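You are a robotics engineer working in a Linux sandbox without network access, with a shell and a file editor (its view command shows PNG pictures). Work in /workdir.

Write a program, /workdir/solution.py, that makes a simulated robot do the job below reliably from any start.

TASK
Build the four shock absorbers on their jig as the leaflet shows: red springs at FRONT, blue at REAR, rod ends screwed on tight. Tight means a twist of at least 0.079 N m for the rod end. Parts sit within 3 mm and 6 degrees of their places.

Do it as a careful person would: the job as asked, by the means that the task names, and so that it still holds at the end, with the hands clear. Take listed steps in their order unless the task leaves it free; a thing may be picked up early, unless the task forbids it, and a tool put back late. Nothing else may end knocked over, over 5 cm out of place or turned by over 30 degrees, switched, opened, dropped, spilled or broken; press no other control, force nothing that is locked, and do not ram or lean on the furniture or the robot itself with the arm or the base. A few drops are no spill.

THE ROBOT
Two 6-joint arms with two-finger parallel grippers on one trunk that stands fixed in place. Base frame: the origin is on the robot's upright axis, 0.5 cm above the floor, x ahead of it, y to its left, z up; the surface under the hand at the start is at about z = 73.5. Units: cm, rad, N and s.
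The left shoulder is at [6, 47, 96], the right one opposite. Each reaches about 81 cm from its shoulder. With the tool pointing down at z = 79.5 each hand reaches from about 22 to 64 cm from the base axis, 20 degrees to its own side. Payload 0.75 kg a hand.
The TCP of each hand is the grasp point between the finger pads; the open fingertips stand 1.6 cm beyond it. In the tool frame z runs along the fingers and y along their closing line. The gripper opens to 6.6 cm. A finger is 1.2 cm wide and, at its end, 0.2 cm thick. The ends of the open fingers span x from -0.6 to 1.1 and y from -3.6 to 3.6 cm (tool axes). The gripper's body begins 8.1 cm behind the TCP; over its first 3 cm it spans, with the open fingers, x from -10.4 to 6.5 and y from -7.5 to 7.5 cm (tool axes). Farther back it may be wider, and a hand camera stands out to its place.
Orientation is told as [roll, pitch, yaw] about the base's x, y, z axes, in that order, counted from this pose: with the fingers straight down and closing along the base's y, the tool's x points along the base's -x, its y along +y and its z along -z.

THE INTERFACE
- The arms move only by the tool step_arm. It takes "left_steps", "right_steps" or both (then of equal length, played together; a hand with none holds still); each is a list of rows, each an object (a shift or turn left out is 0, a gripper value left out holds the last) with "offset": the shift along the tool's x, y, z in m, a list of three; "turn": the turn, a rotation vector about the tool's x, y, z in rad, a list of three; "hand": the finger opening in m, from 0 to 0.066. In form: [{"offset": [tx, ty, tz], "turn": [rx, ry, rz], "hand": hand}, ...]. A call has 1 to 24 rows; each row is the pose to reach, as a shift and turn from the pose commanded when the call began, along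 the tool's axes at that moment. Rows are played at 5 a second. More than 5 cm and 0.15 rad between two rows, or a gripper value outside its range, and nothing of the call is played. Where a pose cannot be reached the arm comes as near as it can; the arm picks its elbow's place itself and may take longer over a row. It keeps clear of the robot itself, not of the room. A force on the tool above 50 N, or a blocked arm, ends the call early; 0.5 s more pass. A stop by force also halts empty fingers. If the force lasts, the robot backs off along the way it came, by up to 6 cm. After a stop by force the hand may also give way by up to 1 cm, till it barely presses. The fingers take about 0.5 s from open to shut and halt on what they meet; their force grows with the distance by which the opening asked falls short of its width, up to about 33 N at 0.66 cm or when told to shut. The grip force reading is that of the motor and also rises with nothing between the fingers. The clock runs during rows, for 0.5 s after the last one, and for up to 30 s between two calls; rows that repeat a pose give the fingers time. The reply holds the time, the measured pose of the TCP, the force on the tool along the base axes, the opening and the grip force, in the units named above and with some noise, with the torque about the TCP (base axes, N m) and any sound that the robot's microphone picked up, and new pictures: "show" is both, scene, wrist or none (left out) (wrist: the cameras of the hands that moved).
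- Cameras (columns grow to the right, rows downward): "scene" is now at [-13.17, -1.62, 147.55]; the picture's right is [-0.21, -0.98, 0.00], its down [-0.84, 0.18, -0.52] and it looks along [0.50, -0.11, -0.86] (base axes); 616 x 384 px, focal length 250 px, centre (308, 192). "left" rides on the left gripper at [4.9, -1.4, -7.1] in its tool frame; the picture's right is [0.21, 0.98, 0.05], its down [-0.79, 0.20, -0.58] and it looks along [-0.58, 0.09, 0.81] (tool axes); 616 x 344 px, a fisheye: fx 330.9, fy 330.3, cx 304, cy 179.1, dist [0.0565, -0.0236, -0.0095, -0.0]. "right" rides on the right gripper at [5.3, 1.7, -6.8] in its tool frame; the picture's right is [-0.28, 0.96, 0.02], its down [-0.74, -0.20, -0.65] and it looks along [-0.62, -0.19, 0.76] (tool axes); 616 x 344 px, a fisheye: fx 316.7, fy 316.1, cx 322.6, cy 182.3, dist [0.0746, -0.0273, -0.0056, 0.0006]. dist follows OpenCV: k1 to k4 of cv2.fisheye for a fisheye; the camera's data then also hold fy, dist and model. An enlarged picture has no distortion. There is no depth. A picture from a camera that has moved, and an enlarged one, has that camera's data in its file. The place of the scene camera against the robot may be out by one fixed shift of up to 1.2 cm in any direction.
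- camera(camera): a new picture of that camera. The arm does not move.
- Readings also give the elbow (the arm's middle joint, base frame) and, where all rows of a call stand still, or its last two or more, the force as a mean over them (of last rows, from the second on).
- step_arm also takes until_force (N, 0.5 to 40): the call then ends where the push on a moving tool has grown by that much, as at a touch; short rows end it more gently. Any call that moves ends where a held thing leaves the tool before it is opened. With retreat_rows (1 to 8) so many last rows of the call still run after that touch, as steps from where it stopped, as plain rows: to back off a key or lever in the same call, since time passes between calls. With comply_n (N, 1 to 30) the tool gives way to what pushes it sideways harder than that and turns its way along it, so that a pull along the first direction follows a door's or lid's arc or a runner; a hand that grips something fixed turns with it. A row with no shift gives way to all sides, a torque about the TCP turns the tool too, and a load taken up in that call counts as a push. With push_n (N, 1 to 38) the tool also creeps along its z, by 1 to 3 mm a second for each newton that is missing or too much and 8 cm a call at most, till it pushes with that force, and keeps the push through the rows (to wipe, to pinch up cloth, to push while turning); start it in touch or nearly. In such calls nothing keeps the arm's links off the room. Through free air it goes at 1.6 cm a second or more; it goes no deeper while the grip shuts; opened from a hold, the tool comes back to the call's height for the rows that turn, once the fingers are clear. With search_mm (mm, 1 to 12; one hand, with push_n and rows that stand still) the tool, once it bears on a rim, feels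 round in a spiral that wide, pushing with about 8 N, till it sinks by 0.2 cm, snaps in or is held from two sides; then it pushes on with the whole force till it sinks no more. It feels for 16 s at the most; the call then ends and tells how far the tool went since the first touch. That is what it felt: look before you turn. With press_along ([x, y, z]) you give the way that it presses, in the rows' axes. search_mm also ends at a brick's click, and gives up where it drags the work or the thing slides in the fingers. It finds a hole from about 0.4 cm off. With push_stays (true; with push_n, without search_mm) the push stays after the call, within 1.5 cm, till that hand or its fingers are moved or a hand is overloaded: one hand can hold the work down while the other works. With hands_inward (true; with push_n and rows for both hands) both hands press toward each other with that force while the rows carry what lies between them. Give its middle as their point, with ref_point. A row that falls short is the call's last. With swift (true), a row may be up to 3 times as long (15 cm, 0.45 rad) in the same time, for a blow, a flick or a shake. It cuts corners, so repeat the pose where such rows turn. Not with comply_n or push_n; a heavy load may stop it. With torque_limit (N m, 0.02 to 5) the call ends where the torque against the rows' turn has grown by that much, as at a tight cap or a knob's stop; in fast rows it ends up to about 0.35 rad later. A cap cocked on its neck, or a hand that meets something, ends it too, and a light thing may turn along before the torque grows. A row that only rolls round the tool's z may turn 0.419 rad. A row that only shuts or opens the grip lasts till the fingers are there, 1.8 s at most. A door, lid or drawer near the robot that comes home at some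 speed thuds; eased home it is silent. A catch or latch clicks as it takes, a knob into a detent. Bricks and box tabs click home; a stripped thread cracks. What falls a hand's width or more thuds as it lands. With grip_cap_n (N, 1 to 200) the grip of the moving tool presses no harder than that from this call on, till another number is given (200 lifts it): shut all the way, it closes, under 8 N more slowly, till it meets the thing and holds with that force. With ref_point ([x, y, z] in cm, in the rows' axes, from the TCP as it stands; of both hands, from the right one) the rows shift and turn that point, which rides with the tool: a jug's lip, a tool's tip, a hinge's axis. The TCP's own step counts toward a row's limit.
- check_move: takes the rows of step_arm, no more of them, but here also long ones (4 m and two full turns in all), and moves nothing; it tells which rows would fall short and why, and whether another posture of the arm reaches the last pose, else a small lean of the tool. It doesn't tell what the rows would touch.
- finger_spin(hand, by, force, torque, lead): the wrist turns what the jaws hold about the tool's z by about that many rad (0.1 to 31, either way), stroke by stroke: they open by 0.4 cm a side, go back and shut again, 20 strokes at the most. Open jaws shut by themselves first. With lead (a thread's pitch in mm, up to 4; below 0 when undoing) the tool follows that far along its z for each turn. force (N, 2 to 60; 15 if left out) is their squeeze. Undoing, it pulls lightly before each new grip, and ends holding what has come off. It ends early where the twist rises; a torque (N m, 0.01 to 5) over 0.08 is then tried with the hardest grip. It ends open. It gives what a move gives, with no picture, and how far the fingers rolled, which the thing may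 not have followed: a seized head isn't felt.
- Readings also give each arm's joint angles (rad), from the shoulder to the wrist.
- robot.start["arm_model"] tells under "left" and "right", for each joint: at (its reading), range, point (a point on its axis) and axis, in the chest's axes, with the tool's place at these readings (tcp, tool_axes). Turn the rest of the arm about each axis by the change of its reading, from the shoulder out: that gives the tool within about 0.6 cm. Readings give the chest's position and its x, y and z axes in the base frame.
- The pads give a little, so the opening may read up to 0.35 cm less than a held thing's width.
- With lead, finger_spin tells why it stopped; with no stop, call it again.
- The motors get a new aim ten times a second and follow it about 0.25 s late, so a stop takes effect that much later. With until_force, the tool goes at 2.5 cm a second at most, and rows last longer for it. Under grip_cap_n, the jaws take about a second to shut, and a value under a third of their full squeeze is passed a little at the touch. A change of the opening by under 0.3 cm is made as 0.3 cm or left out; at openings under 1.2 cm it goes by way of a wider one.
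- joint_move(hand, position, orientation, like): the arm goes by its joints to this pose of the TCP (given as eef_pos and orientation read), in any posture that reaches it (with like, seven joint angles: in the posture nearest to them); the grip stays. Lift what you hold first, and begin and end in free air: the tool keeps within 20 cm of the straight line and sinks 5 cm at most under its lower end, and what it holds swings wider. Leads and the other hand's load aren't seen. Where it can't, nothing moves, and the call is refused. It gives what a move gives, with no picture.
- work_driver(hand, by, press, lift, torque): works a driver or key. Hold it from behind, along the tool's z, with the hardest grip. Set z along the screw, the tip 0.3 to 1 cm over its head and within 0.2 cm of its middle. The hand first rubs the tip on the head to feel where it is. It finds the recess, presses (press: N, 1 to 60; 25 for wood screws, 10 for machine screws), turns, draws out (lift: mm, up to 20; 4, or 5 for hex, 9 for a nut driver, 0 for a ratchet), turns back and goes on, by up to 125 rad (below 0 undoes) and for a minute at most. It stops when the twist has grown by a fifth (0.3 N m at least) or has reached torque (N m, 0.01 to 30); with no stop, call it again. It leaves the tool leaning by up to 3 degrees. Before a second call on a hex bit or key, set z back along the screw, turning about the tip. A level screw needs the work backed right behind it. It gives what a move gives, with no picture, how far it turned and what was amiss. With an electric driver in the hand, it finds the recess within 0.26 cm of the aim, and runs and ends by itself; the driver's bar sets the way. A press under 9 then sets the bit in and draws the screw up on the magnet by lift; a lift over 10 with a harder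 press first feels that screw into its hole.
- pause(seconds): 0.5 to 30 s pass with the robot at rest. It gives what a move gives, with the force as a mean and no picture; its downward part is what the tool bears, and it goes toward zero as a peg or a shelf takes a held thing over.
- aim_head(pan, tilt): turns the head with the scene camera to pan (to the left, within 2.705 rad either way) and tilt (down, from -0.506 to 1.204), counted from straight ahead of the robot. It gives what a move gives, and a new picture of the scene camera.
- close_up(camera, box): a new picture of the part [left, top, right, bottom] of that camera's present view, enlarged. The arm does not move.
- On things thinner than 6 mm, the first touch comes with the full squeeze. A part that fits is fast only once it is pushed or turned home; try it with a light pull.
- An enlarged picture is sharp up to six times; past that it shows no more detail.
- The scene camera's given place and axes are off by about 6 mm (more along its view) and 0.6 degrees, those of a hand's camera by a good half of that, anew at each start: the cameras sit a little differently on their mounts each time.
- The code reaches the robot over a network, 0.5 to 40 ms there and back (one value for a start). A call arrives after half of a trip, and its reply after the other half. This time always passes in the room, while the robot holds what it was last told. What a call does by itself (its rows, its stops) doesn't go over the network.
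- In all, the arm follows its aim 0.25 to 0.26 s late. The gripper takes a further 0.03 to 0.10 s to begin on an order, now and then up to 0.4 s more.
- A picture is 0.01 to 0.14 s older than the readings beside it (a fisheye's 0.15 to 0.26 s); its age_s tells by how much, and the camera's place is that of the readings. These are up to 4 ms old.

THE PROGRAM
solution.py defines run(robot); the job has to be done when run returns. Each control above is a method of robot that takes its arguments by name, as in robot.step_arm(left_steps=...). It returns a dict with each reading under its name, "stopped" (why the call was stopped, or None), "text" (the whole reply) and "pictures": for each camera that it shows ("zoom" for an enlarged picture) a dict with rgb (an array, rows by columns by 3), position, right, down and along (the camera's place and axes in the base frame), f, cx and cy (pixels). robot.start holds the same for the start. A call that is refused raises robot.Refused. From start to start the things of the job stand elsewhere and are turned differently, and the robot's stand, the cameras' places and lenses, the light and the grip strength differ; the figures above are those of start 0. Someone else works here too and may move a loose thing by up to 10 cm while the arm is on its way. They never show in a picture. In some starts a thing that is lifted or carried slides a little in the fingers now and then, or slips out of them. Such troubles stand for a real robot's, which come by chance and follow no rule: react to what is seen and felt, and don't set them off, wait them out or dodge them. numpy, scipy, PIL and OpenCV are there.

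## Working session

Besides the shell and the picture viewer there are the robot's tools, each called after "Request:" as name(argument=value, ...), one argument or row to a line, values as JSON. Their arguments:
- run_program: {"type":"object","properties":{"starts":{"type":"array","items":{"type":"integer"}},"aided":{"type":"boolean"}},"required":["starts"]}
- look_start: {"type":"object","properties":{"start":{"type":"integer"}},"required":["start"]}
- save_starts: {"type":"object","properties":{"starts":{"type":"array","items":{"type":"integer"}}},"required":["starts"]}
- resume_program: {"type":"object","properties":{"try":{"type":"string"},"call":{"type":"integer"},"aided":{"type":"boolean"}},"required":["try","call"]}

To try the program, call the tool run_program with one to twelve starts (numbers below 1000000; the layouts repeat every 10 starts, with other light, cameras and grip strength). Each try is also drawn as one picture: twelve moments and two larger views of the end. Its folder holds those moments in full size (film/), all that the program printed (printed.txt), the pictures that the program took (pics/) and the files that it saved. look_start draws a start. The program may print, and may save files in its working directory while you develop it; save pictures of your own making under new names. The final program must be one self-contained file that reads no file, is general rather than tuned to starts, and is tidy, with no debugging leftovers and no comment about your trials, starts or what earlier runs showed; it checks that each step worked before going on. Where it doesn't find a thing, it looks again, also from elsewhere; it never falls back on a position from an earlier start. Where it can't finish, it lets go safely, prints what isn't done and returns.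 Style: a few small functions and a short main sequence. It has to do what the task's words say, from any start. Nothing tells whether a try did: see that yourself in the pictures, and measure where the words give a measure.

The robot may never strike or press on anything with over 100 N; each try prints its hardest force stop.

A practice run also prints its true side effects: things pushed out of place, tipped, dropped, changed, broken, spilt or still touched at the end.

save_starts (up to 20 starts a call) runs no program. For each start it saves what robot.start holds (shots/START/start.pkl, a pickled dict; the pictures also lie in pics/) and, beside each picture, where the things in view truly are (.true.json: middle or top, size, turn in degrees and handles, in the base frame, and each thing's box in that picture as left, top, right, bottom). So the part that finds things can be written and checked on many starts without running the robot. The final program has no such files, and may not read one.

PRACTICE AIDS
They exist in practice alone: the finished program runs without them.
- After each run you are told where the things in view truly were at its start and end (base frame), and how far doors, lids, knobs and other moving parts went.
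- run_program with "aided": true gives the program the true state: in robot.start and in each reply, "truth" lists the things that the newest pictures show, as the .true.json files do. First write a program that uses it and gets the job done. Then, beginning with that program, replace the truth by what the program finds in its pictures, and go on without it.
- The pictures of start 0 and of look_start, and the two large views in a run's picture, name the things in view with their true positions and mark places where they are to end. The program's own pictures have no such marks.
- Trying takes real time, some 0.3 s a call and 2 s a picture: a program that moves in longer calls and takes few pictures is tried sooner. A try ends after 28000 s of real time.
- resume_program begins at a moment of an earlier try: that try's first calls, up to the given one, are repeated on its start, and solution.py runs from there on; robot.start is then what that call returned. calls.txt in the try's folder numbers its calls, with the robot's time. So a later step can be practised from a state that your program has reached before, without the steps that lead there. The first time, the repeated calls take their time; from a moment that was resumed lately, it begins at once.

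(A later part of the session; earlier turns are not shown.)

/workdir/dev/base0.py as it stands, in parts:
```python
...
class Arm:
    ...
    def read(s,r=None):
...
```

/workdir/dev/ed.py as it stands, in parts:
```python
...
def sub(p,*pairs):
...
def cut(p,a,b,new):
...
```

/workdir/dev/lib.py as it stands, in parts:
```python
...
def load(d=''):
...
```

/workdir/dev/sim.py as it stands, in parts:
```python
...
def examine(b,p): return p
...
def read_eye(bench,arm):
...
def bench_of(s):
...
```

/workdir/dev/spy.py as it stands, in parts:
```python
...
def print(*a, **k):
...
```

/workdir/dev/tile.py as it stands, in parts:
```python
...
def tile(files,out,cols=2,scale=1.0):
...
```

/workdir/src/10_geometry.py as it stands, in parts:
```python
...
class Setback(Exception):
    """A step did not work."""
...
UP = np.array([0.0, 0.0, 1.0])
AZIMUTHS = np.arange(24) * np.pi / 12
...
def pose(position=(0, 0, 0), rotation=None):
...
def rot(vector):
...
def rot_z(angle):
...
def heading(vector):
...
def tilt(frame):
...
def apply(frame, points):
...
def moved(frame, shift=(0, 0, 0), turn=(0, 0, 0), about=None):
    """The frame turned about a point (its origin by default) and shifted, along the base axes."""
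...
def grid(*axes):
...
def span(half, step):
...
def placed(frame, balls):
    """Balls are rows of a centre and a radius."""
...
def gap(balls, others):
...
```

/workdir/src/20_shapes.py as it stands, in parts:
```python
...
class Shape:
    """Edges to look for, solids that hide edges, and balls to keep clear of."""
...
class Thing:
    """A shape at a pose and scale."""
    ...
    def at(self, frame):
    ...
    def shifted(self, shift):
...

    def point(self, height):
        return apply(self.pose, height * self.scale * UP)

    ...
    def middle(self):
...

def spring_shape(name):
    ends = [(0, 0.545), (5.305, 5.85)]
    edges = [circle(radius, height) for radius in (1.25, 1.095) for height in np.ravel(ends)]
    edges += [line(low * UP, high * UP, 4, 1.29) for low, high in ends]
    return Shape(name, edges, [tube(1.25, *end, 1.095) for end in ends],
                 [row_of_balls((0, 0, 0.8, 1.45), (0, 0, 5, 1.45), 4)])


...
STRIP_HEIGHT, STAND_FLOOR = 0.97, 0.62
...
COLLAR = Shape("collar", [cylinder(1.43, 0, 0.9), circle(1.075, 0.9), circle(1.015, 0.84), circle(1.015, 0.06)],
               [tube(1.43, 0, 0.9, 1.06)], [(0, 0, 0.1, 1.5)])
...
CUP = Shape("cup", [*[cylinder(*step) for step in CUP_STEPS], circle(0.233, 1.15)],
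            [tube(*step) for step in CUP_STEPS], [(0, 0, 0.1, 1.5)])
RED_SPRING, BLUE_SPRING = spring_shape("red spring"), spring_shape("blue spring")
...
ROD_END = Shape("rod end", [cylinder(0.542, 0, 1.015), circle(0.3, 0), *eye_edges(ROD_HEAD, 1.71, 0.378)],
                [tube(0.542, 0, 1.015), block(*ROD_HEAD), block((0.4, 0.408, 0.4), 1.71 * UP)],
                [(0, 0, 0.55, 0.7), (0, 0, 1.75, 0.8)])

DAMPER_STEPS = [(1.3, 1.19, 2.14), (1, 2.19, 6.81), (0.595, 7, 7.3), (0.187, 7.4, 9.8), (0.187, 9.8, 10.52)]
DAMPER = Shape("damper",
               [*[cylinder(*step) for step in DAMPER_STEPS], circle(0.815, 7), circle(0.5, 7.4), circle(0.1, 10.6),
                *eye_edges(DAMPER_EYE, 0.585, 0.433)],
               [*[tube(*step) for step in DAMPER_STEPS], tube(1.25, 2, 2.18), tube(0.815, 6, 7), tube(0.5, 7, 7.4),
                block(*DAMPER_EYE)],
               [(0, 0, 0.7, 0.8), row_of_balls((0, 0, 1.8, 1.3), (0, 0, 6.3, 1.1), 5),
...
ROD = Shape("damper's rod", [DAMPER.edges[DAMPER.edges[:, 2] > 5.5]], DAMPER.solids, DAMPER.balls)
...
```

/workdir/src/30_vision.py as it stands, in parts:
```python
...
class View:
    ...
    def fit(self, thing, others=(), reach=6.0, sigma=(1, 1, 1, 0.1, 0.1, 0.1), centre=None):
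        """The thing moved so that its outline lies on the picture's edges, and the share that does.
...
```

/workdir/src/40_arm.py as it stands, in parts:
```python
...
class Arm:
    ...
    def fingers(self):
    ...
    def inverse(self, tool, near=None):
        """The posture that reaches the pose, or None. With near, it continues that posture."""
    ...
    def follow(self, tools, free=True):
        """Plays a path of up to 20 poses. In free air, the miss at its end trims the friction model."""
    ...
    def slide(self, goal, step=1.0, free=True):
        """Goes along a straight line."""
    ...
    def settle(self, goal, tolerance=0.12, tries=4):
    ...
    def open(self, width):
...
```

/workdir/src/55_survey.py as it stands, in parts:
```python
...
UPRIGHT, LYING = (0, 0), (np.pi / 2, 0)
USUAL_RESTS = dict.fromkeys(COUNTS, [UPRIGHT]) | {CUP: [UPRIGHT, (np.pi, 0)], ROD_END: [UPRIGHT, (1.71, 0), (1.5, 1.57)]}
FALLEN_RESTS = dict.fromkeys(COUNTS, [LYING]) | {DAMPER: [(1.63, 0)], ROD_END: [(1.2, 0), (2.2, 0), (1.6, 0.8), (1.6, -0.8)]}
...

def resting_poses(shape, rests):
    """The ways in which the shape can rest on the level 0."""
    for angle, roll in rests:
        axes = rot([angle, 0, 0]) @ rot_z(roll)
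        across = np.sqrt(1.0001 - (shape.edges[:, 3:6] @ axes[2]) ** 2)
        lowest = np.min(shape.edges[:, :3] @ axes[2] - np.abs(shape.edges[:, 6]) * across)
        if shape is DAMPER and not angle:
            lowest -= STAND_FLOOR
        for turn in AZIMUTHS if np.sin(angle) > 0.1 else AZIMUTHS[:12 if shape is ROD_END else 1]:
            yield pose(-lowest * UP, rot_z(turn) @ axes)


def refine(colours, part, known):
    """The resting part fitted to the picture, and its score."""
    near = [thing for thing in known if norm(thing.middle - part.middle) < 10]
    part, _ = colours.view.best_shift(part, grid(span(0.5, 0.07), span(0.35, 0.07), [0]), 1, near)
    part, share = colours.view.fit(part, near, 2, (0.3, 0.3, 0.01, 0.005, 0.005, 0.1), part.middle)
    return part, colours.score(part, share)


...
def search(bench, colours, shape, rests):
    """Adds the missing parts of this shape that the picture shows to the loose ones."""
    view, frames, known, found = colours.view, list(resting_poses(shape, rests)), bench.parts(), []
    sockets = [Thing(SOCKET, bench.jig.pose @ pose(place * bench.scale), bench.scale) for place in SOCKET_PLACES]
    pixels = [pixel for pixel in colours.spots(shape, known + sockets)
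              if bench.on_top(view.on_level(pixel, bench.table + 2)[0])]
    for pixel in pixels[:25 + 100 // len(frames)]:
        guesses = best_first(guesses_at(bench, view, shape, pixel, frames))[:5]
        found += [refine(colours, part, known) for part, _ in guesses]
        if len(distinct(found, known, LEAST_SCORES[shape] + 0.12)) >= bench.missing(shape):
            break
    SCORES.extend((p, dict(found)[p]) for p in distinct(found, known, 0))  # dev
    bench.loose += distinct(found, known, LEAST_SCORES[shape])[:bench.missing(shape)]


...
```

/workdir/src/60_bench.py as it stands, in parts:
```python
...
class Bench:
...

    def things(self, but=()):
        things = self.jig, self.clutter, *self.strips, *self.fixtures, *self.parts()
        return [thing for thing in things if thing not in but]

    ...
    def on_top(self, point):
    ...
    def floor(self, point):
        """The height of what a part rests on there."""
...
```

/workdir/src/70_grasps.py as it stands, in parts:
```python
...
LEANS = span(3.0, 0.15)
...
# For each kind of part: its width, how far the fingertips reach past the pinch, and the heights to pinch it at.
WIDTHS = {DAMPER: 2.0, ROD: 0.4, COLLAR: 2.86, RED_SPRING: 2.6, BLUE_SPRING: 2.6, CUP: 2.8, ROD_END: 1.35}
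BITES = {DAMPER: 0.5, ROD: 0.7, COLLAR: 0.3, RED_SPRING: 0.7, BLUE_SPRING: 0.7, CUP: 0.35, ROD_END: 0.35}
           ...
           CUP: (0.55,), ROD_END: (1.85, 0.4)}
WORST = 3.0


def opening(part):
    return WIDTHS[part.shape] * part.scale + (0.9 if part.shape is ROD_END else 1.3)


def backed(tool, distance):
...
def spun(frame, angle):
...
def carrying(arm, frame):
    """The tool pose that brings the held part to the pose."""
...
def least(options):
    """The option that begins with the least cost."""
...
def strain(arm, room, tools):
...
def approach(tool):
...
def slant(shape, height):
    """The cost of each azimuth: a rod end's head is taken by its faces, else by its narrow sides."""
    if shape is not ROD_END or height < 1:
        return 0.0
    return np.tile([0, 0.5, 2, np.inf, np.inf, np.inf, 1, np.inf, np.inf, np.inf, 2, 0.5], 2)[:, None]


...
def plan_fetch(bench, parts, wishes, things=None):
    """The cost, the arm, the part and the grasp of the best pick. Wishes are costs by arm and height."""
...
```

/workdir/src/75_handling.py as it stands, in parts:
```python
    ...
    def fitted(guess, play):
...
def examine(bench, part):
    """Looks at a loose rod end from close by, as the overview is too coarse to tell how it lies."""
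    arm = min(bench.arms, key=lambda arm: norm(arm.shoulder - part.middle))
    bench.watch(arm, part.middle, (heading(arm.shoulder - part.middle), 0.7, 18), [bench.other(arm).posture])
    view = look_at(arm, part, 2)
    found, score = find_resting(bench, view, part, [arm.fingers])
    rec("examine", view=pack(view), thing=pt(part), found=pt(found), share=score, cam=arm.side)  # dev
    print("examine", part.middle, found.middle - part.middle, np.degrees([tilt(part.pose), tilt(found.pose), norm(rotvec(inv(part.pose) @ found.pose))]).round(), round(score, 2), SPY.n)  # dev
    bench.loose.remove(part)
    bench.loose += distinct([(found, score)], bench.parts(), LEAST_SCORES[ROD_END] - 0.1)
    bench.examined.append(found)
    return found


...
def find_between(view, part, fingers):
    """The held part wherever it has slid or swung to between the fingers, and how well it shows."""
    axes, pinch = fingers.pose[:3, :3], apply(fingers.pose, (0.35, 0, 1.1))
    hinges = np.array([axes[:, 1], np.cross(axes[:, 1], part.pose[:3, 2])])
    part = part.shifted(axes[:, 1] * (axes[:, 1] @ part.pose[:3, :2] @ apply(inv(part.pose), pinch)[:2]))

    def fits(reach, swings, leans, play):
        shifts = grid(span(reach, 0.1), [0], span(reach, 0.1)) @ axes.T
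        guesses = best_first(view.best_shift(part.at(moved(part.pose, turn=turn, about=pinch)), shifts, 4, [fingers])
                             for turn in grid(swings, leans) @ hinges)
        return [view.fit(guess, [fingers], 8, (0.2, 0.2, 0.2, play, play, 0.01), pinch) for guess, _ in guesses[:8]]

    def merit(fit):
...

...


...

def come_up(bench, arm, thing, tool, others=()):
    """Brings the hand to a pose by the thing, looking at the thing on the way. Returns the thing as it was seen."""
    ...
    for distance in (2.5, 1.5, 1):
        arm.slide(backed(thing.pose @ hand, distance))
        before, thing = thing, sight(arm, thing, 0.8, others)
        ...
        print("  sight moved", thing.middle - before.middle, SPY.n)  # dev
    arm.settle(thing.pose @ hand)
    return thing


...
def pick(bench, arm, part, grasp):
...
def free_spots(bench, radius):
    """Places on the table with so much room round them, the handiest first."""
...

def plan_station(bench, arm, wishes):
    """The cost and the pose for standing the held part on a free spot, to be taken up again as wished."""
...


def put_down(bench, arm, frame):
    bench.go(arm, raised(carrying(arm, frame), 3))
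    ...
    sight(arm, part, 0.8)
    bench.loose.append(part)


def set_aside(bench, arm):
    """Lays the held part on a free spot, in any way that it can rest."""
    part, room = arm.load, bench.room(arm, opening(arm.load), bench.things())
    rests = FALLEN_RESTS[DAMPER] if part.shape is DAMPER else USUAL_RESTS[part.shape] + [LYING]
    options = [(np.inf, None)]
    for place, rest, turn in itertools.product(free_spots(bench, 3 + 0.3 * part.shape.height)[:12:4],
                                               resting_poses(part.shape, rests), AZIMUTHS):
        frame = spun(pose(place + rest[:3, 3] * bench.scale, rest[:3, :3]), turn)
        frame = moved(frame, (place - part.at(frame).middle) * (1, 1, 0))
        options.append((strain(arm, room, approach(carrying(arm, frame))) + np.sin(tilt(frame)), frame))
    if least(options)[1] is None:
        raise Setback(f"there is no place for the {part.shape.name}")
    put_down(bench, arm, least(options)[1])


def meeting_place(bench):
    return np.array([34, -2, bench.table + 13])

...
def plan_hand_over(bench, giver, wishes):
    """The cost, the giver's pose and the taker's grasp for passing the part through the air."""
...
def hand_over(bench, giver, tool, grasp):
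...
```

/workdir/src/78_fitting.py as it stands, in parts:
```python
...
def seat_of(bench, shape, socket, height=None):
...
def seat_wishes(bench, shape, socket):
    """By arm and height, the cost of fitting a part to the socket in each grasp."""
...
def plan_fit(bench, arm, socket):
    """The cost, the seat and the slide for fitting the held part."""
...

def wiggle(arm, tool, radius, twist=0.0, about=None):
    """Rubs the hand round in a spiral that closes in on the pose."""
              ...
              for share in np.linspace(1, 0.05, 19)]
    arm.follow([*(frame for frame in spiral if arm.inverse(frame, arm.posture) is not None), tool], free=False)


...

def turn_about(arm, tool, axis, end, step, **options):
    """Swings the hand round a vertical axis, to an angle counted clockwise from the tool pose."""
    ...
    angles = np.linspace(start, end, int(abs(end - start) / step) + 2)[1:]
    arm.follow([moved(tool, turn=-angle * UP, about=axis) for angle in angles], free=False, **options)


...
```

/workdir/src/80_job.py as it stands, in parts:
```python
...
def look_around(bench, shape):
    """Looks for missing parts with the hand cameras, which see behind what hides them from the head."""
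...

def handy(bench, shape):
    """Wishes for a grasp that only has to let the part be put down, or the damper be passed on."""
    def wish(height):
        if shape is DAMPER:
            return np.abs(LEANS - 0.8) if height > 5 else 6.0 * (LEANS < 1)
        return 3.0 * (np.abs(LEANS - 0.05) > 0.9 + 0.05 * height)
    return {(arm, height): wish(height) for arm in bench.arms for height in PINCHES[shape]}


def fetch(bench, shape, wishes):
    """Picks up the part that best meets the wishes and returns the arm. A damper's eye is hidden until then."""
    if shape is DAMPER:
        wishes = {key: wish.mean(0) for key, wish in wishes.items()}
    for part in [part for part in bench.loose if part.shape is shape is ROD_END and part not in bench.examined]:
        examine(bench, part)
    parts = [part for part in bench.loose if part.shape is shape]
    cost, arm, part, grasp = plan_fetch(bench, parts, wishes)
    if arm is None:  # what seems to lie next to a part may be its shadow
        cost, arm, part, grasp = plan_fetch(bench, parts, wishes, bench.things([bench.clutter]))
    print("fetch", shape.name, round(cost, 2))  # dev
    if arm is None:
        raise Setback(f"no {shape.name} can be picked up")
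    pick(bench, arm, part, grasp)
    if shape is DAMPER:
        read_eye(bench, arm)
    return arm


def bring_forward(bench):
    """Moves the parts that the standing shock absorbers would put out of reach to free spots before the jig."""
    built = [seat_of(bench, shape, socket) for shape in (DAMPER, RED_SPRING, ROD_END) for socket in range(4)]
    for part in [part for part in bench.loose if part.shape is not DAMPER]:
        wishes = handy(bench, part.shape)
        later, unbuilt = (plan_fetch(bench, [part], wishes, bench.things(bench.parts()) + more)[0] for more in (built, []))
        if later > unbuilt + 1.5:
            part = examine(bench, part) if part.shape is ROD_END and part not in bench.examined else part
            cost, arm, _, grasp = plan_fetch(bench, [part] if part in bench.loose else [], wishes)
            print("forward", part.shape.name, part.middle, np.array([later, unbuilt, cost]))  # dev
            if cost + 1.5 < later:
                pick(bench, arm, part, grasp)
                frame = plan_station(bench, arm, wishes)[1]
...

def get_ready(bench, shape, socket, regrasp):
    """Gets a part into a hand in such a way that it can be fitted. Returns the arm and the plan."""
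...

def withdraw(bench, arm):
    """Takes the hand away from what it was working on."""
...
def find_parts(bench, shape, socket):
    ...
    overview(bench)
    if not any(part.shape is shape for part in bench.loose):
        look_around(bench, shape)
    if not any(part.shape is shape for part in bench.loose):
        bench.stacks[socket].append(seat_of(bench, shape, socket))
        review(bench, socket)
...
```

View /workdir/dev/a.png

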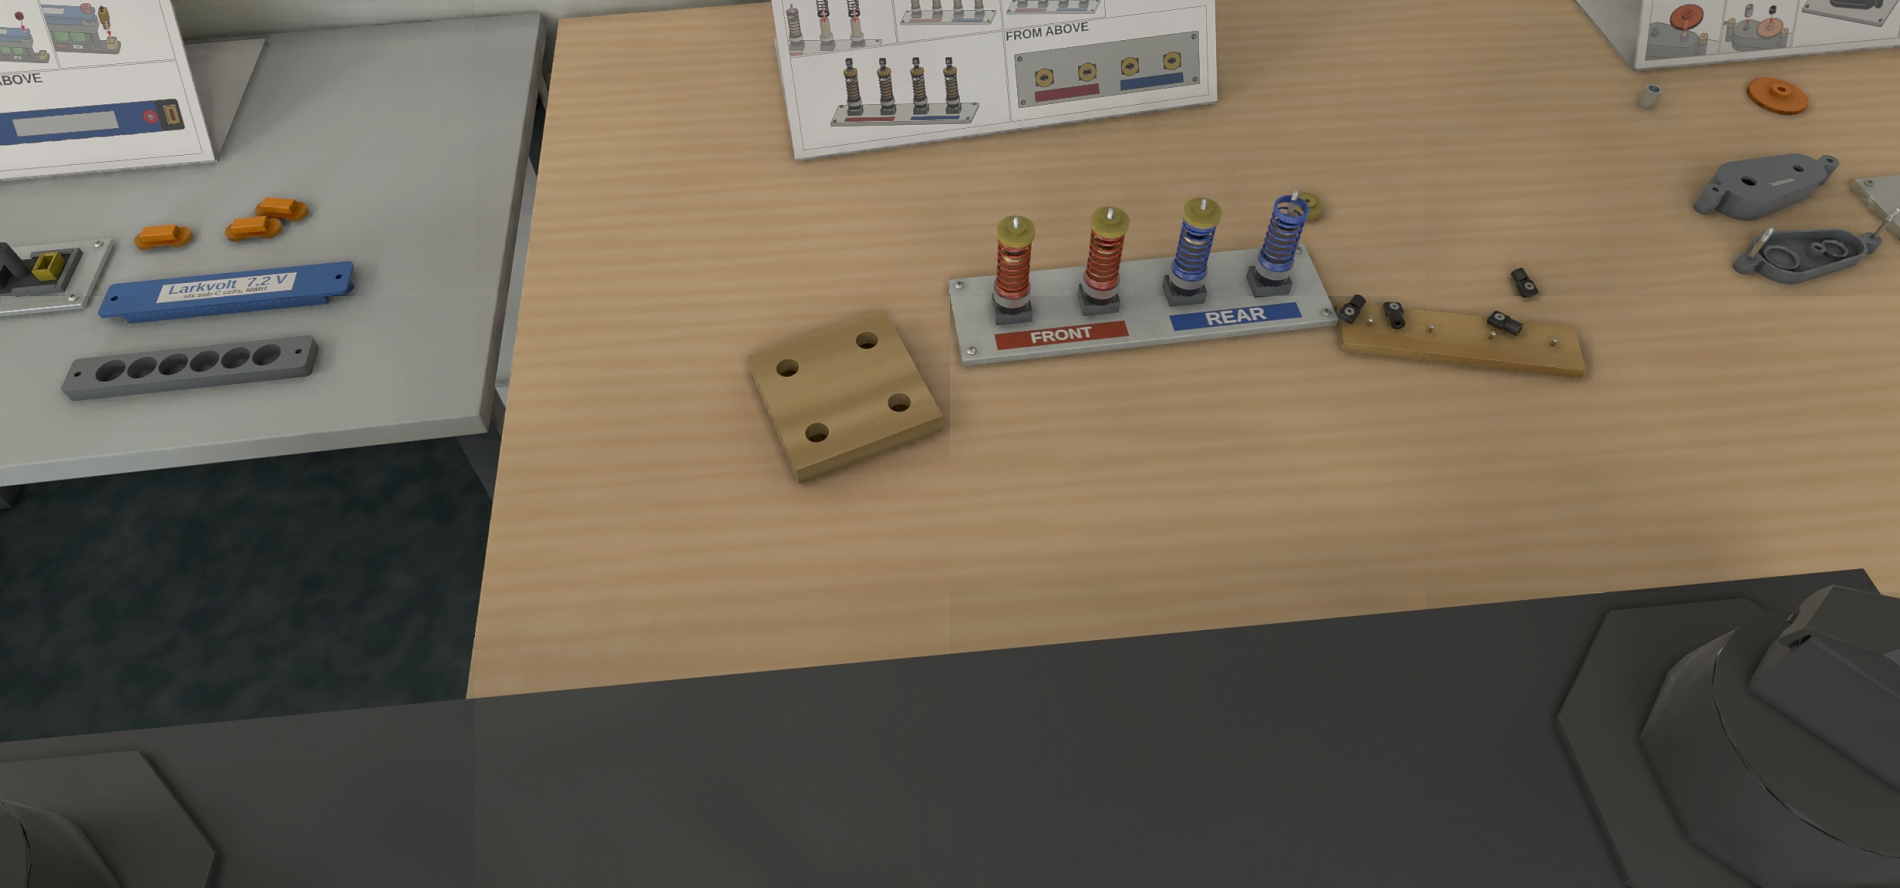

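```bash
cd /workdir/dev; cat ed.py; grep -h -B3 "hand over" ../runs/0{32,36,41,51}_*/log.txt | grep "^take\|hand over" | awk '/^take/{n=$3} /hand over/{printf "%s:%s ", n,$3}'; echo; python3 - <<'EOF'
from ed import *
# ---- reach tolerance
sub('75','''def come_up(bench, arm, thing, tool, others=()):''','''def within_reach(arm, tool):
    """The pose, swung about the fingertips as little as the arm needs to reach it."""
    for angles in sorted(grid(span(0.25, 0.05), span(0.15, 0.05)), key=norm):
        frame = moved(tool, turn=angles @ [tool[:3, 1], UP], about=apply(tool, PINCH))
        if all(arm.inverse(backed(frame, distance), arm.posture) is not None for distance in (2.5, 1, -0.1)):
            return frame
    return tool


def come_up(bench, arm, thing, tool, others=()):''',
'''        arm.slide(backed(thing.pose @ hand, distance))''','''        arm.slide(backed(within_reach(arm, thing.pose @ hand), distance))''',
'''    arm.settle(thing.pose @ hand)
''','''    arm.settle(within_reach(arm, thing.pose @ hand))
''',
'''apply(fingers.pose, (0.35, 0, 1.1))''','''apply(fingers.pose, PINCH)''')
sub('70','''WORST = 3.0
''','''PINCH = (0.35, 0, 1.1)  # between the fingertips, in the tool frame
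WORST = 3.0
''')
sub('78','''def wiggle(arm, tool''','''def follow_in_reach(arm, tools):
    """Plays the poses of a path in contact that the arm can reach, unless these are too few."""
    posture, path = arm.posture, []
    for tool in tools:
        if (reached := arm.inverse(tool, posture)) is not None:
            posture, path = reached, [*path, tool]
    arm.follow(path if len(path) > len(tools) / 2 else tools, free=False)


def wiggle(arm, tool''',
'''    arm.follow([*(frame for frame in spiral if arm.inverse(frame, arm.posture) is not None), tool], free=False)
''','''    follow_in_reach(arm, [*spiral, tool])
''',
'''def turn_about(arm, tool, axis, end, step, **options):''','''def turn_about(arm, tool, axis, end, step):''',
'''    arm.follow([moved(tool, turn=-angle * UP, about=axis) for angle in angles], free=False, **options)
''','''    follow_in_reach(arm, [moved(tool, turn=-angle * UP, about=axis) for angle in angles])
''')
EOF
```

```text
import glob
def P(p): return p if '/' in p else glob.glob('/workdir/src/%s*.py'%p)[0]
def sub(p,*pairs):
    p=P(p); s=open(p).read()
    for a,b in zip(pairs[::2],pairs[1::2]):
        assert s.count(a)==1,(p,a,s.count(a)); s=s.replace(a,b)
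    open(p,'w').write(s)
def cut(p,a,b,new):
    p=P(p); s=open(p).read(); i=s.index(a); j=s.index(b,i) if b else len(s); open(p,'w').write(s[:i]+new+s[j:])
damper:1.53 damper:1.67 rod:8.15 rod:6.7 rod:1.93 damper:1.73 rod:2.01 rod:2.04 rod:2.04 rod:1.99 rod:2.0 rod:1.68 damper:2.25 rod:3.62 rod:3.24 damper:1.47 damper:0.89 damper:3.03 damper:3.03 damper:3.03 damper:3.03 damper:3.03 damper:3.03 damper:3.03 damper:1.61 damper:2.69 damper:2.69 damper:2.69 damper:2.69 damper:2.71 damper:2.71 damper:2.62 damper:1.24 damper:2.47 damper:2.31 damper:2.48 damper:1.99 damper:2.72 damper:0.46 damper:1.44 damper:1.4 damper:1.52 rod:2.07 rod:6.65 rod:1.94 rod:3.13 rod:6.25 rod:3.32 rod:6.13 rod:1.91 damper:1.54 damper:1.99 damper:1.02 rod:10.32 rod:2.85 damper:2.35 damper:1.17 rod:inf rod:inf rod:inf rod:2.11 damper:2.68 damper:1.04 damper:2.07 damper:3.02 damper:1.04 damper:1.66 damper:1.81 damper:1.88 damper:1.73 damper:1.66 damper:1.88 damper:1.78 damper:1.53 damper:1.63 rod:11.38 rod:3.2 rod:2.71 rod:2.53 rod:6.21 rod:3.19 rod:6.11 rod:2.97 rod:3.02 damper:2.15 damper:5.23 damper:3.68 damper:2.19 rod:3.19 
```

```bash
cd /workdir/dev; python3 - <<'EOF'
from ed import *
# ---- shapes
sub('20','''def spring_shape(name):''','''def reframed(name, shape, frame):
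    """The same shape, set into other axes."""
    edges = np.c_[apply(frame, shape.edges[:, :3]), shape.edges[:, 3:6] @ frame[:3, :3].T, shape.edges[:, 6]]
    return Shape(name, [edges], [Thing(shape, frame, 1.0).contains], [placed(frame, shape.balls)])


def spring_shape(name):''',
'''                [(0, 0, 0.55, 0.7), (0, 0, 1.75, 0.8)])
''','''                [(0, 0, 0.55, 0.7), (0, 0, 1.75, 0.8)])
ON_ITS_FACE = pose((0, 1.19, 0.68), rot([1.71, 0, 0]))
LYING_ROD_END = reframed("lying rod end", ROD_END, ON_ITS_FACE)
''')
cut('55','def resting_poses','def refine','''def resting_pose(shape, angle, roll, turn):
    """The pose of the shape so tilted, rolled and turned, with its lowest point on the level 0."""
    axes = rot_z(turn) @ rot([angle, 0, 0]) @ rot_z(roll)
    across = np.sqrt(1.0001 - (shape.edges[:, 3:6] @ axes[2]) ** 2)
    lowest = np.min(shape.edges[:, :3] @ axes[2] - np.abs(shape.edges[:, 6]) * across)
    return pose((STAND_FLOOR * (shape is DAMPER and not angle) - lowest) * UP, axes)


def resting_poses(shape, rests):
    return [resting_pose(shape, angle, roll, turn) for angle, roll in rests
            for turn in AZIMUTHS[:24 if np.sin(angle) > 0.1 else 12 if shape is ROD_END else 1]]


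''')
sub('55','list(resting_poses(shape, rests))','resting_poses(shape, rests)')
cut('75','def plan_station','def put_down','''def placings(bench, arm, place, angle):
    """Costs and poses for putting the held part down at the place so tilted, with the fingers closing level."""
    part, room = arm.load, bench.room(arm, opening(arm.load), bench.things())
    for flip, turn in grid([0, np.pi] if angle else [0], AZIMUTHS):
        frame = resting_pose(part.shape, angle, flip - heading(inv(part.pose)[:, 1]), turn)
        frame = pose(place + frame[:3, 3] * bench.scale - part.at(frame).middle * (1, 1, 0), frame[:3, :3])
        yield strain(arm, room, approach(carrying(arm, frame))), frame


def plan_station(bench, arm, wishes, angle=0):
    """The cost and the pose for putting the held part on a free spot so tilted, to be taken up again as wished."""
    options = [(np.inf, None)]
    for place in free_spots(bench, 3.5)[::5 if angle else 1]:
        choices = sorted(placings(bench, arm, place, angle), key=lambda choice: choice[0])[:24 if angle else 1]
        if choices[0][0] < least(options)[0]:
            parts = [arm.load.at(frame) for cost, frame in choices if cost < choices[0][0] + 0.3]
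            cost, _, part, _ = plan_fetch(bench, parts, wishes)
            options.append((choices[0][0] + cost, part and part.pose))
        if least(options)[0] < min(wish.min() for wish in wishes.values()) + 0.1 * len(options):
            break
    return least(options)


''')
cut('75','def set_aside','def meeting_place','''def set_aside(bench, arm):
    """Puts the held part on a free spot, as nearly in a way that it can rest as the grasp allows."""
    shape, options = arm.load.shape, [(np.inf, None)]
    tilts = [1.63] if shape is DAMPER else [0, FLAT, np.pi, 0.4, 2.7, 1.2, 2.2]
    for place, rank in itertools.product(free_spots(bench, 3 + 0.3 * shape.height)[:12:4], range(len(tilts))):
        options += [(cost + rank, frame) for cost, frame in placings(bench, arm, place, tilts[rank])]
    if least(options)[1] is None:
        raise Setback(f"there is no place for the {shape.name}")
    put_down(bench, arm, least(options)[1])


''')
sub('20','ON_ITS_FACE = pose((0, 1.19, 0.68), rot([1.71, 0, 0]))','FLAT = 1.71  # the tilt of a rod end that lies on a face\nON_ITS_FACE = pose((0, 1.19, 0.68), rot([FLAT, 0, 0]))')
sub('55','(1.71, 0)','(FLAT, 0)')
cut('70','WIDTHS =','PINCH = (','''WIDTHS = {DAMPER: 2.0, ROD: 0.4, COLLAR: 2.86, RED_SPRING: 2.6, BLUE_SPRING: 2.6, CUP: 2.8, ROD_END: 1.35,
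          LYING_ROD_END: 2.4}
BITES = {DAMPER: 0.5, ROD: 0.7, COLLAR: 0.3, RED_SPRING: 0.7, BLUE_SPRING: 0.7, CUP: 0.35, ROD_END: 0.35,
         LYING_ROD_END: 0.35}
PINCHES = {DAMPER: (5.6, 2.9), COLLAR: (0.45,), RED_SPRING: (3.4, 0.9, 5.3), BLUE_SPRING: (3.4, 0.9, 5.3),
           CUP: (0.55,), ROD_END: (1.85, 0.4), LYING_ROD_END: (0.45,)}
''')
sub('70','(0.9 if part.shape is ROD_END else 1.3)','(0.9 if part.shape in (ROD_END, LYING_ROD_END) else 1.3)',
'''    """The cost of each azimuth: a rod end's head is taken by its faces, else by its narrow sides."""
''','''    """The cost of each azimuth: a rod end is taken by its faces, by its narrow sides or by its two ends."""
    if shape is LYING_ROD_END:
        return np.tile([0, 1, *[np.inf] * 9, 1], 2)[:, None]
''')
EOF
python3 -c "
from lib import *
print(resting_pose(ROD_END,FLAT,0,0), LYING_ROD_END.edges[:,:3].min(0),LYING_ROD_END.edges[:,:3].max(0))"
```

```text
[[ 1.     0.     0.     0.   ]
 [ 0.    -0.139 -0.99   0.   ]
 [ 0.     0.99  -0.139  0.674]
 [ 0.     0.     0.     1.   ]] [-0.542 -0.961  0.006] [0.542 1.265 1.213]
```

```bash
cd /workdir/dev; python3 - <<'EOF'
from ed import *
sub('20','''    def point(self, height):''','''    def seen_as(self, shape, frame):
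        """Another shape that has this pose within the thing's shape."""
        return Thing(shape, self.pose @ pose(frame[:3, 3] * self.scale, frame[:3, :3]), self.scale)

    def point(self, height):''')
sub('75','''        bench.loose.remove(part)
        arm.slide(''','''        bench.loose = [other for other in bench.loose if other is not part]
        arm.slide(''',
'''    bench.loose.append(part)
''','''    bench.loose.append(part.seen_as(ROD_END, ON_ITS_FACE) if part.shape is LYING_ROD_END else part)
''')
cut('80','def handy','def bring_forward','''def handy(bench, shape):
    """Wishes for a grasp that only has to let the part be put down, best upright, or be passed on."""
    def wish(height):
        if shape is DAMPER:
            return np.abs(LEANS - 0.8) if height > 5 else 6.0 * (LEANS < 1)
        if shape is ROD_END and height < 1:
            return np.where(np.abs(LEANS) > 1.4, 3.0, 8.0)
        return 3.0 * (np.abs(LEANS - 0.05) > 0.9 + 0.05 * height)
    return {(arm, height): wish(height) for arm in bench.arms for height in PINCHES[shape]}


def free_rod_end(bench, parts):
    """Takes a rod end that has no room beside it by its two ends and lays it on a free spot."""
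    for part, turn in itertools.product(parts, (0, np.pi)):
        lying = part.seen_as(LYING_ROD_END, inv(spun(ON_ITS_FACE, turn)))
        _, arm, _, grasp = plan_fetch(bench, [lying], handy(bench, lying.shape), bench.things([part, bench.clutter]))
        if arm and tilt(lying.pose) <= np.pi / 2:
            bench.loose.remove(part)
            pick(bench, arm, lying, grasp)
            return set_aside(bench, arm)


def plan_take(bench, shape, wishes):
    """The arm, the loose part of this shape and the grasp that best meet the wishes."""
    for part in bench.loose_parts(shape):
        if shape is ROD_END and part not in bench.examined:
            examine(bench, part)
    cost, *plan = plan_fetch(bench, bench.loose_parts(shape), wishes)
    if cost == np.inf:  # what seems to lie next to a part may be its shadow
        cost, *plan = plan_fetch(bench, bench.loose_parts(shape), wishes, bench.things([bench.clutter]))
    print("fetch", shape.name, round(cost, 2))  # dev
    return plan


def fetch(bench, shape, wishes):
    """Picks up the part that best meets the wishes and returns the arm. A damper's eye is hidden until then."""
    if shape is DAMPER:
        wishes = {key: wish.mean(0) for key, wish in wishes.items()}
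    arm, part, grasp = plan_take(bench, shape, wishes)
    if arm is None and shape is ROD_END:
        free_rod_end(bench, bench.loose_parts(shape))
        arm, part, grasp = plan_take(bench, shape, wishes)
    if arm is None:
        raise Setback(f"no {shape.name} can be picked up")
    pick(bench, arm, part, grasp)
    if shape is DAMPER:
        read_eye(bench, arm)
    return arm


''')
sub('60','''    def things(self, but=()):''','''    def loose_parts(self, shape):
        return [part for part in self.loose if part.shape is shape]

    def things(self, but=()):''')
cut('80','def get_ready','def withdraw','''def pass_on(bench, arm, wishes, onward, enough):
    """Stands the held part on the table, hands it over or lays it down, so that it can be grasped better."""
    cost, frame = (np.inf, None) if arm.load.shape is DAMPER else plan_station(bench, arm, wishes)
    if cost > enough + WORST:
        direct, tool, grasp = plan_hand_over(bench, arm, onward)
        print("  hand over", round(direct, 2))  # dev
        if arm.load.shape is ROD_END:
            lying, place = plan_station(bench, arm, onward, FLAT)
            print("  lay", round(lying, 2), "stand", round(cost, 2))  # dev
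            cost, frame = least([(cost, frame), (lying, place)])
        if direct < min(cost, enough + 3 * WORST):
            return hand_over(bench, arm, tool, grasp)
    if frame is None:
        raise Setback(f"the {arm.load.shape.name} cannot be passed on")
    return put_down(bench, arm, frame)


def get_ready(bench, shape, socket, regrasp):
    """Gets a part into a hand in such a way that it can be fitted. Returns the arm and the plan."""
    wishes = seat_wishes(bench, shape, socket)
    enough = min(wish.min() for wish in wishes.values()) + 1
    onward = {key: np.minimum(wishes[key], enough + 1 + detour) for key, detour in handy(bench, shape).items()}
    for passes in range(6):
        arm = next((arm for arm in bench.arms if arm.load), None) or fetch(bench, shape, onward)
        cost, *plan = plan_fit(bench, arm, socket)
        print("  plan", arm.side, socket, round(cost, 2), round(enough, 2))  # dev
        if cost < enough + WORST * (shape is not DAMPER) + passes and (passes or not regrasp):
            return arm, plan
        pass_on(bench, arm, wishes, onward, enough)
    raise Setback(f"no hand gets hold of the {shape.name} so that it can be fitted")


''')
sub('80','''    if not any(part.shape is shape for part in bench.loose):
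        look_around(bench, shape)
    if not any(part.shape is shape for part in bench.loose):
''','''    if not bench.loose_parts(shape):
        look_around(bench, shape)
    if not bench.loose_parts(shape):
''')
EOF
cat > sim3.py <<'EOF'
# random lying rod ends: sim3.py seed count
exec(open('sim.py').read().split("if __name__")[0])
import builtins
rng=np.random.default_rng(int(sys.argv[1]))
_p=print
def print(*a,**k):
    if str(a[0]).strip()=='lay': sys.stdout.write('lay%s st%s '%(a[1],a[3]))
    else: _p(*a,**k)
for n in range(int(sys.argv[2])):
    s=int(rng.integers(10)); b=bench_of(s); b.loose=[]; k=int(rng.integers(4)); t0=time.time()
    for j in range(4): b.stacks[j]=[seat_of(b,sh,j) for sh in (DAMPER,COLLAR,RED_SPRING,CUP,ROD_END)[:5-(j==k)]]
    st=b.strips[0]
    for _ in range(200):
        mode=sys.argv[3] if len(sys.argv)>3 else 'any'
        p=apply(st.pose,np.r_[rng.uniform(-10,10),rng.normal()*5 if mode=='any' else rng.choice([-1,1])*rng.uniform(3,3.8),0]*b.scale); p[2]=b.floor(p)
        f=resting_pose(ROD_END,FLAT,0,rng.uniform(0,7)); e=Thing(ROD_END,pose(p+f[:3,3]*b.scale,f[:3,:3]),b.scale); e=e.shifted((p-e.middle)*(1,1,0))
        if gap(e.balls,np.vstack([t.balls for t in b.things([b.clutter])]))>-.1 and b.on_top(p) and b.floor(e.point(.1))==b.floor(e.point(2.2)): break
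    b.loose=[e]; sys.stdout.write('\nL%d s%d %s z%.0f: '%(s,k,e.middle[:2].round(),p[2]-b.table))
    try: arm,plan=get_ready(b,ROD_END,k,False); fit(b,arm,k,*plan)
    except Setback as x: _p('FAIL',str(x)[:40])
    sys.stdout.write('cpu%d'%(time.time()-t0))
EOF
export OMP_NUM_THREADS=1 OPENBLAS_NUM_THREADS=1; time (timeout 240 python3 sim3.py 1 14 > o1.txt 2>&1 & timeout 240 python3 sim3.py 2 14 edge > o2.txt 2>&1; wait); cat o1.txt o2.txt
```

```text
L4 s2 [ 44. -35.] z1: f2.03 R1.85/69 p0.35 cpu2
L4 s1 [ 41. -30.] z1: f2.78 R1.85/63 pinf h6.17 lay2.81 stinf put[34.  1.] f2.81 R1.85/60 p2.56 cpu13
L0 s0 [ 29. -27.] z0: f5.75 R0.4/117 pinf h1.79 lay2.41 stinf L1.85/34 p0.12 cpu5
L8 s0 [ 54. -43.] z0: f3.36 R1.85/63 pinf h6.5 lay2.03 stinf put[34.  1.] f2.03 L1.85/97 p0.18 cpu29
L7 s3 [ 39. -36.] z0: f2.23 R1.85/97 p0.31 cpu2
L3 s0 [ 34. -22.] z0: f3.28 R1.85/-52 pinf put[38.  0.] f0.06 L1.85/26 p0.07 cpu6
L5 s0 [ 38. -32.] z0: f2.52 R1.85/54 p0.77 cpu1
L5 s1 [ 47. -48.] z0: f2.45 R1.85/-54 pinf h6.33 lay2.42 stinf put[34.  1.] f2.42 R1.85/54 p0.61 cpu25
L7 s1 [ 59. -54.] z0: f2.63 R1.85/89 p0.46 cpu1
L3 s0 [ 30. -22.] z1: f4.95 R1.85/-54 pinf h6.24 lay2.03 stinf put[34.  1.] f2.03 L1.85/97 p0.18 cpu9
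L8 s2 [ 55. -37.] z0: f2.03 R1.85/60 p0.24 cpu1
L2 s3 [ 32. -47.] z0: f2.09 R1.85/97 p0.29 cpu2
L0 s2 [ 37. -39.] z0: f2.21 R1.85/63 p0.58 cpu1
L2 s0 [ 36. -40.] z0: f3.37 R1.85/-52 pinf put[34.  0.] f0.23 L1.85/26 p0.34 cpu6
L8 s1 [ 45. -39.] z0: f2.9 R1.85/54 p0.91 cpu1
L5 s2 [ 44. -32.] z0: f5.51 R1.85/89 p2.01 cpu2
L4 s3 [ 41. -22.] z0: f6.07 R0.4/83 pinf h2.33 lay2.41 stinf L1.85/17 pinf put[34.  0.] f0.06 R1.85/26 p0.0 cpu7
L3 s2 [ 24. -16.] z0: f6.04 R1.85/120 pinf h7.29 lay2.03 stinf put[34. -9.] f2.03 L1.85/54 p0.88 FAIL cannot reach cpu7
L8 s2 [ 46. -38.] z0: f9.72 R0.4/-106 pinf h3.82 lay5.42 stinf L1.85/-34 pinf put[34.  0.] f0.06 R1.85/26 p0.04 cpu202
L3 s2 [ 24. -17.] z0: finf R0.45/0 put[34.  0.] f5.04 L0.4/120 pinf h1.94 lay2.04 stinf R1.85/34 p0.09 cpu13
L8 s3 [ 46. -34.] z0: f5.52 R0.4/132 pinf 
real	4m0.011s
user	5m44.304s
sys	0m1.727s
```

```bash
cd /workdir/dev; python3 - <<'EOF'
from ed import *
sub('75','''    for place in free_spots(bench, 3.5)[::5 if angle else 1]:
''','''    spots = free_spots(bench, 3.5)
    for place in spots[:20:5] if angle else spots:
''','''if cost < choices[0][0] + 0.3]
''','''if cost < choices[0][0] + 0.3][::2]
''','''    options = [(np.inf, None)]
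    spots = free_spots(bench, 3.5)
''','''    spots, options = free_spots(bench, 3.5), [(np.inf, None)]
''')
sub('/workdir/dev/sim3.py',"_p('FAIL',str(x)[:40])","_p('FAIL',str(x)[:40],[(f.name,f.lineno) for f in traceback.extract_tb(x.__traceback__)][1:])")
EOF
export OMP_NUM_THREADS=1 OPENBLAS_NUM_THREADS=1; time (timeout 200 python3 sim3.py 3 30 edge > o1.txt 2>&1 & timeout 200 python3 sim3.py 2 30 edge > o2.txt 2>&1; wait); cat o1.txt o2.txt
```

```text
L8 s0 [ 53. -36.] z0: f6.32 R1.85/109 pinf h8.66 lay2.03 stinf put[29.  4.] f2.03 L1.85/80 p0.18 cpu15
L7 s1 [ 44. -38.] z0: f5.32 R0.4/140 pinf h3.13 lay2.5 stinf put[31. -1.] f2.5 R1.85/89 p0.88 cpu4
L2 s2 [ 37. -31.] z0: finf R0.45/26 put[34.  0.] f3.78 L1.85/60 pinf h6.36 lay2.31 stinf put[34. -9.] f2.31 R1.85/72 p0.8 cpu20
L5 s0 [ 49. -38.] z0: f5.48 R0.4/-89 pinf h0.19 lay2.03 stinf L1.85/26 p0.16 cpu4
L8 s0 [ 51. -43.] z0: f14.15 R0.4/97 pinf h0.83 lay5.51 stinf L1.85/26 p0.35 cpu30
L9 s1 [ 46. -27.] z0: f6.11 R1.85/117 pinf h7.44 lay2.45 stinf put[29. -5.] f2.45 L1.85/54 p0.56 FAIL cannot reach [('fit', 254), ('turn_about', 226), ('follow_in_reach', 125), ('fo', 14)] cpu5
L8 s0 [ 52. -41.] z0: f6.13 R1.85/120 pinf h6.61 lay2.03 stinf put[33.  1.] f2.03 L1.85/97 p0.18 cpu4
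L1 s0 [ 46. -36.] z0: f7.61 R0.4/-103 pinf h2.39 lay5.6 stinf L1.85/43 p0.16 cpu39
L8 s3 [ 46. -36.] z0: finf finf FAIL no rod end can be picked up [('get_ready', 125), ('fetch', 79)] cpu15
L1 s3 [ 42. -23.] z0: f7.07 R0.4/109 pinf h2.51 lay5.42 stinf L1.85/-26 pinf put[34.  0.] f0.06 R1.85/26 p0.04 cpu40
L3 s3 [ 27. -25.] z0: finf 
L8 s1 [ 45. -39.] z0: f2.9 R1.85/54 p0.91 cpu1
L5 s2 [ 44. -32.] z0: f5.51 R1.85/89 p2.01 cpu2
L4 s3 [ 41. -22.] z0: f6.07 R0.4/83 pinf h2.33 lay2.41 stinf L1.85/17 pinf put[34.  0.] f0.06 R1.85/26 p0.0 cpu6
L3 s2 [ 24. -16.] z0: f6.04 R1.85/120 pinf h7.29 lay2.03 stinf put[34. -9.] f2.03 L1.85/54 p0.88 FAIL cannot reach [('fit', 254), ('turn_about', 226), ('follow_in_reach', 125), ('fo', 14)] cpu6
L8 s2 [ 46. -38.] z0: f9.72 R0.4/-106 pinf h3.82 lay5.42 stinf L1.85/-34 pinf put[34.  0.] f0.06 R1.85/26 p0.04 cpu23
L3 s2 [ 24. -17.] z0: finf R0.45/0 put[34.  0.] f5.04 L0.4/120 pinf h1.94 lay2.13 stinf R1.85/34 p0.09 cpu12
L8 s3 [ 46. -34.] z0: f5.52 R0.4/132 pinf h3.35 lay2.45 stinf put[30.  3.] f2.45 R1.85/97 p0.15 cpu5
L3 s3 [ 24. -19.] z0: finf R0.45/17 put[34.  0.] f2.13 R1.85/97 p0.79 cpu12
L1 s3 [ 43. -24.] z0: f5.13 R0.4/109 pinf h3.01 lay2.41 stinf put[26. -3.] f2.41 R1.85/86 p0.15 cpu4
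L1 s2 [ 46. -36.] z0: f2.15 R1.85/69 p0.57 cpu1
L7 s0 [ 41. -50.] z0: f2.14 R1.85/66 p0.24 cpu1
L8 s1 [ 54. -30.] z0: f6.09 R1.85/120 pinf h7.34 lay3.32 stinf put[35. -1.] f3.32 R1.85/-54 pinf h6.3 lay2.61 stinf put[34.  1.] f2.61 R1.85/54 p1.14 FAIL cannot reach [('fit', 262), ('leave', 168), ('slide', 182), ('fo', 14)] cpu12
L3 s0 [ 31. -17.] z0: f6.32 R1.85/100 pinf h7.53 lay2.41 stinf put[34. -9.] f2.41 L1.85/77 p0.15 cpu17
L4 s3 [ 36. -28.] z0: f2.57 R1.85/57 p0.24   watch [2.2 0.  0. ] cpu2
L6 s1 [ 50. -20.] z0: f12.2 R0.4/95 pinf h0.9 lay5.56 stinf L1.85/34 p0.23 cpu49
L8 s2 [ 47. -31.] z0: f8.4 R0.4/-89 pinf h2.57 lay5.42 stinf L1.85/26 pinf put[34.  0.] f0.06 R1.85/26 p0.04 cpu28
L6 s2 [ 45. -12.] z0: finf R0.45/52 put[34.  0.] f2.34 R1.85/-54 p4.56 
real	3m20.017s
user	6m29.425s
sys	0m1.256s
```

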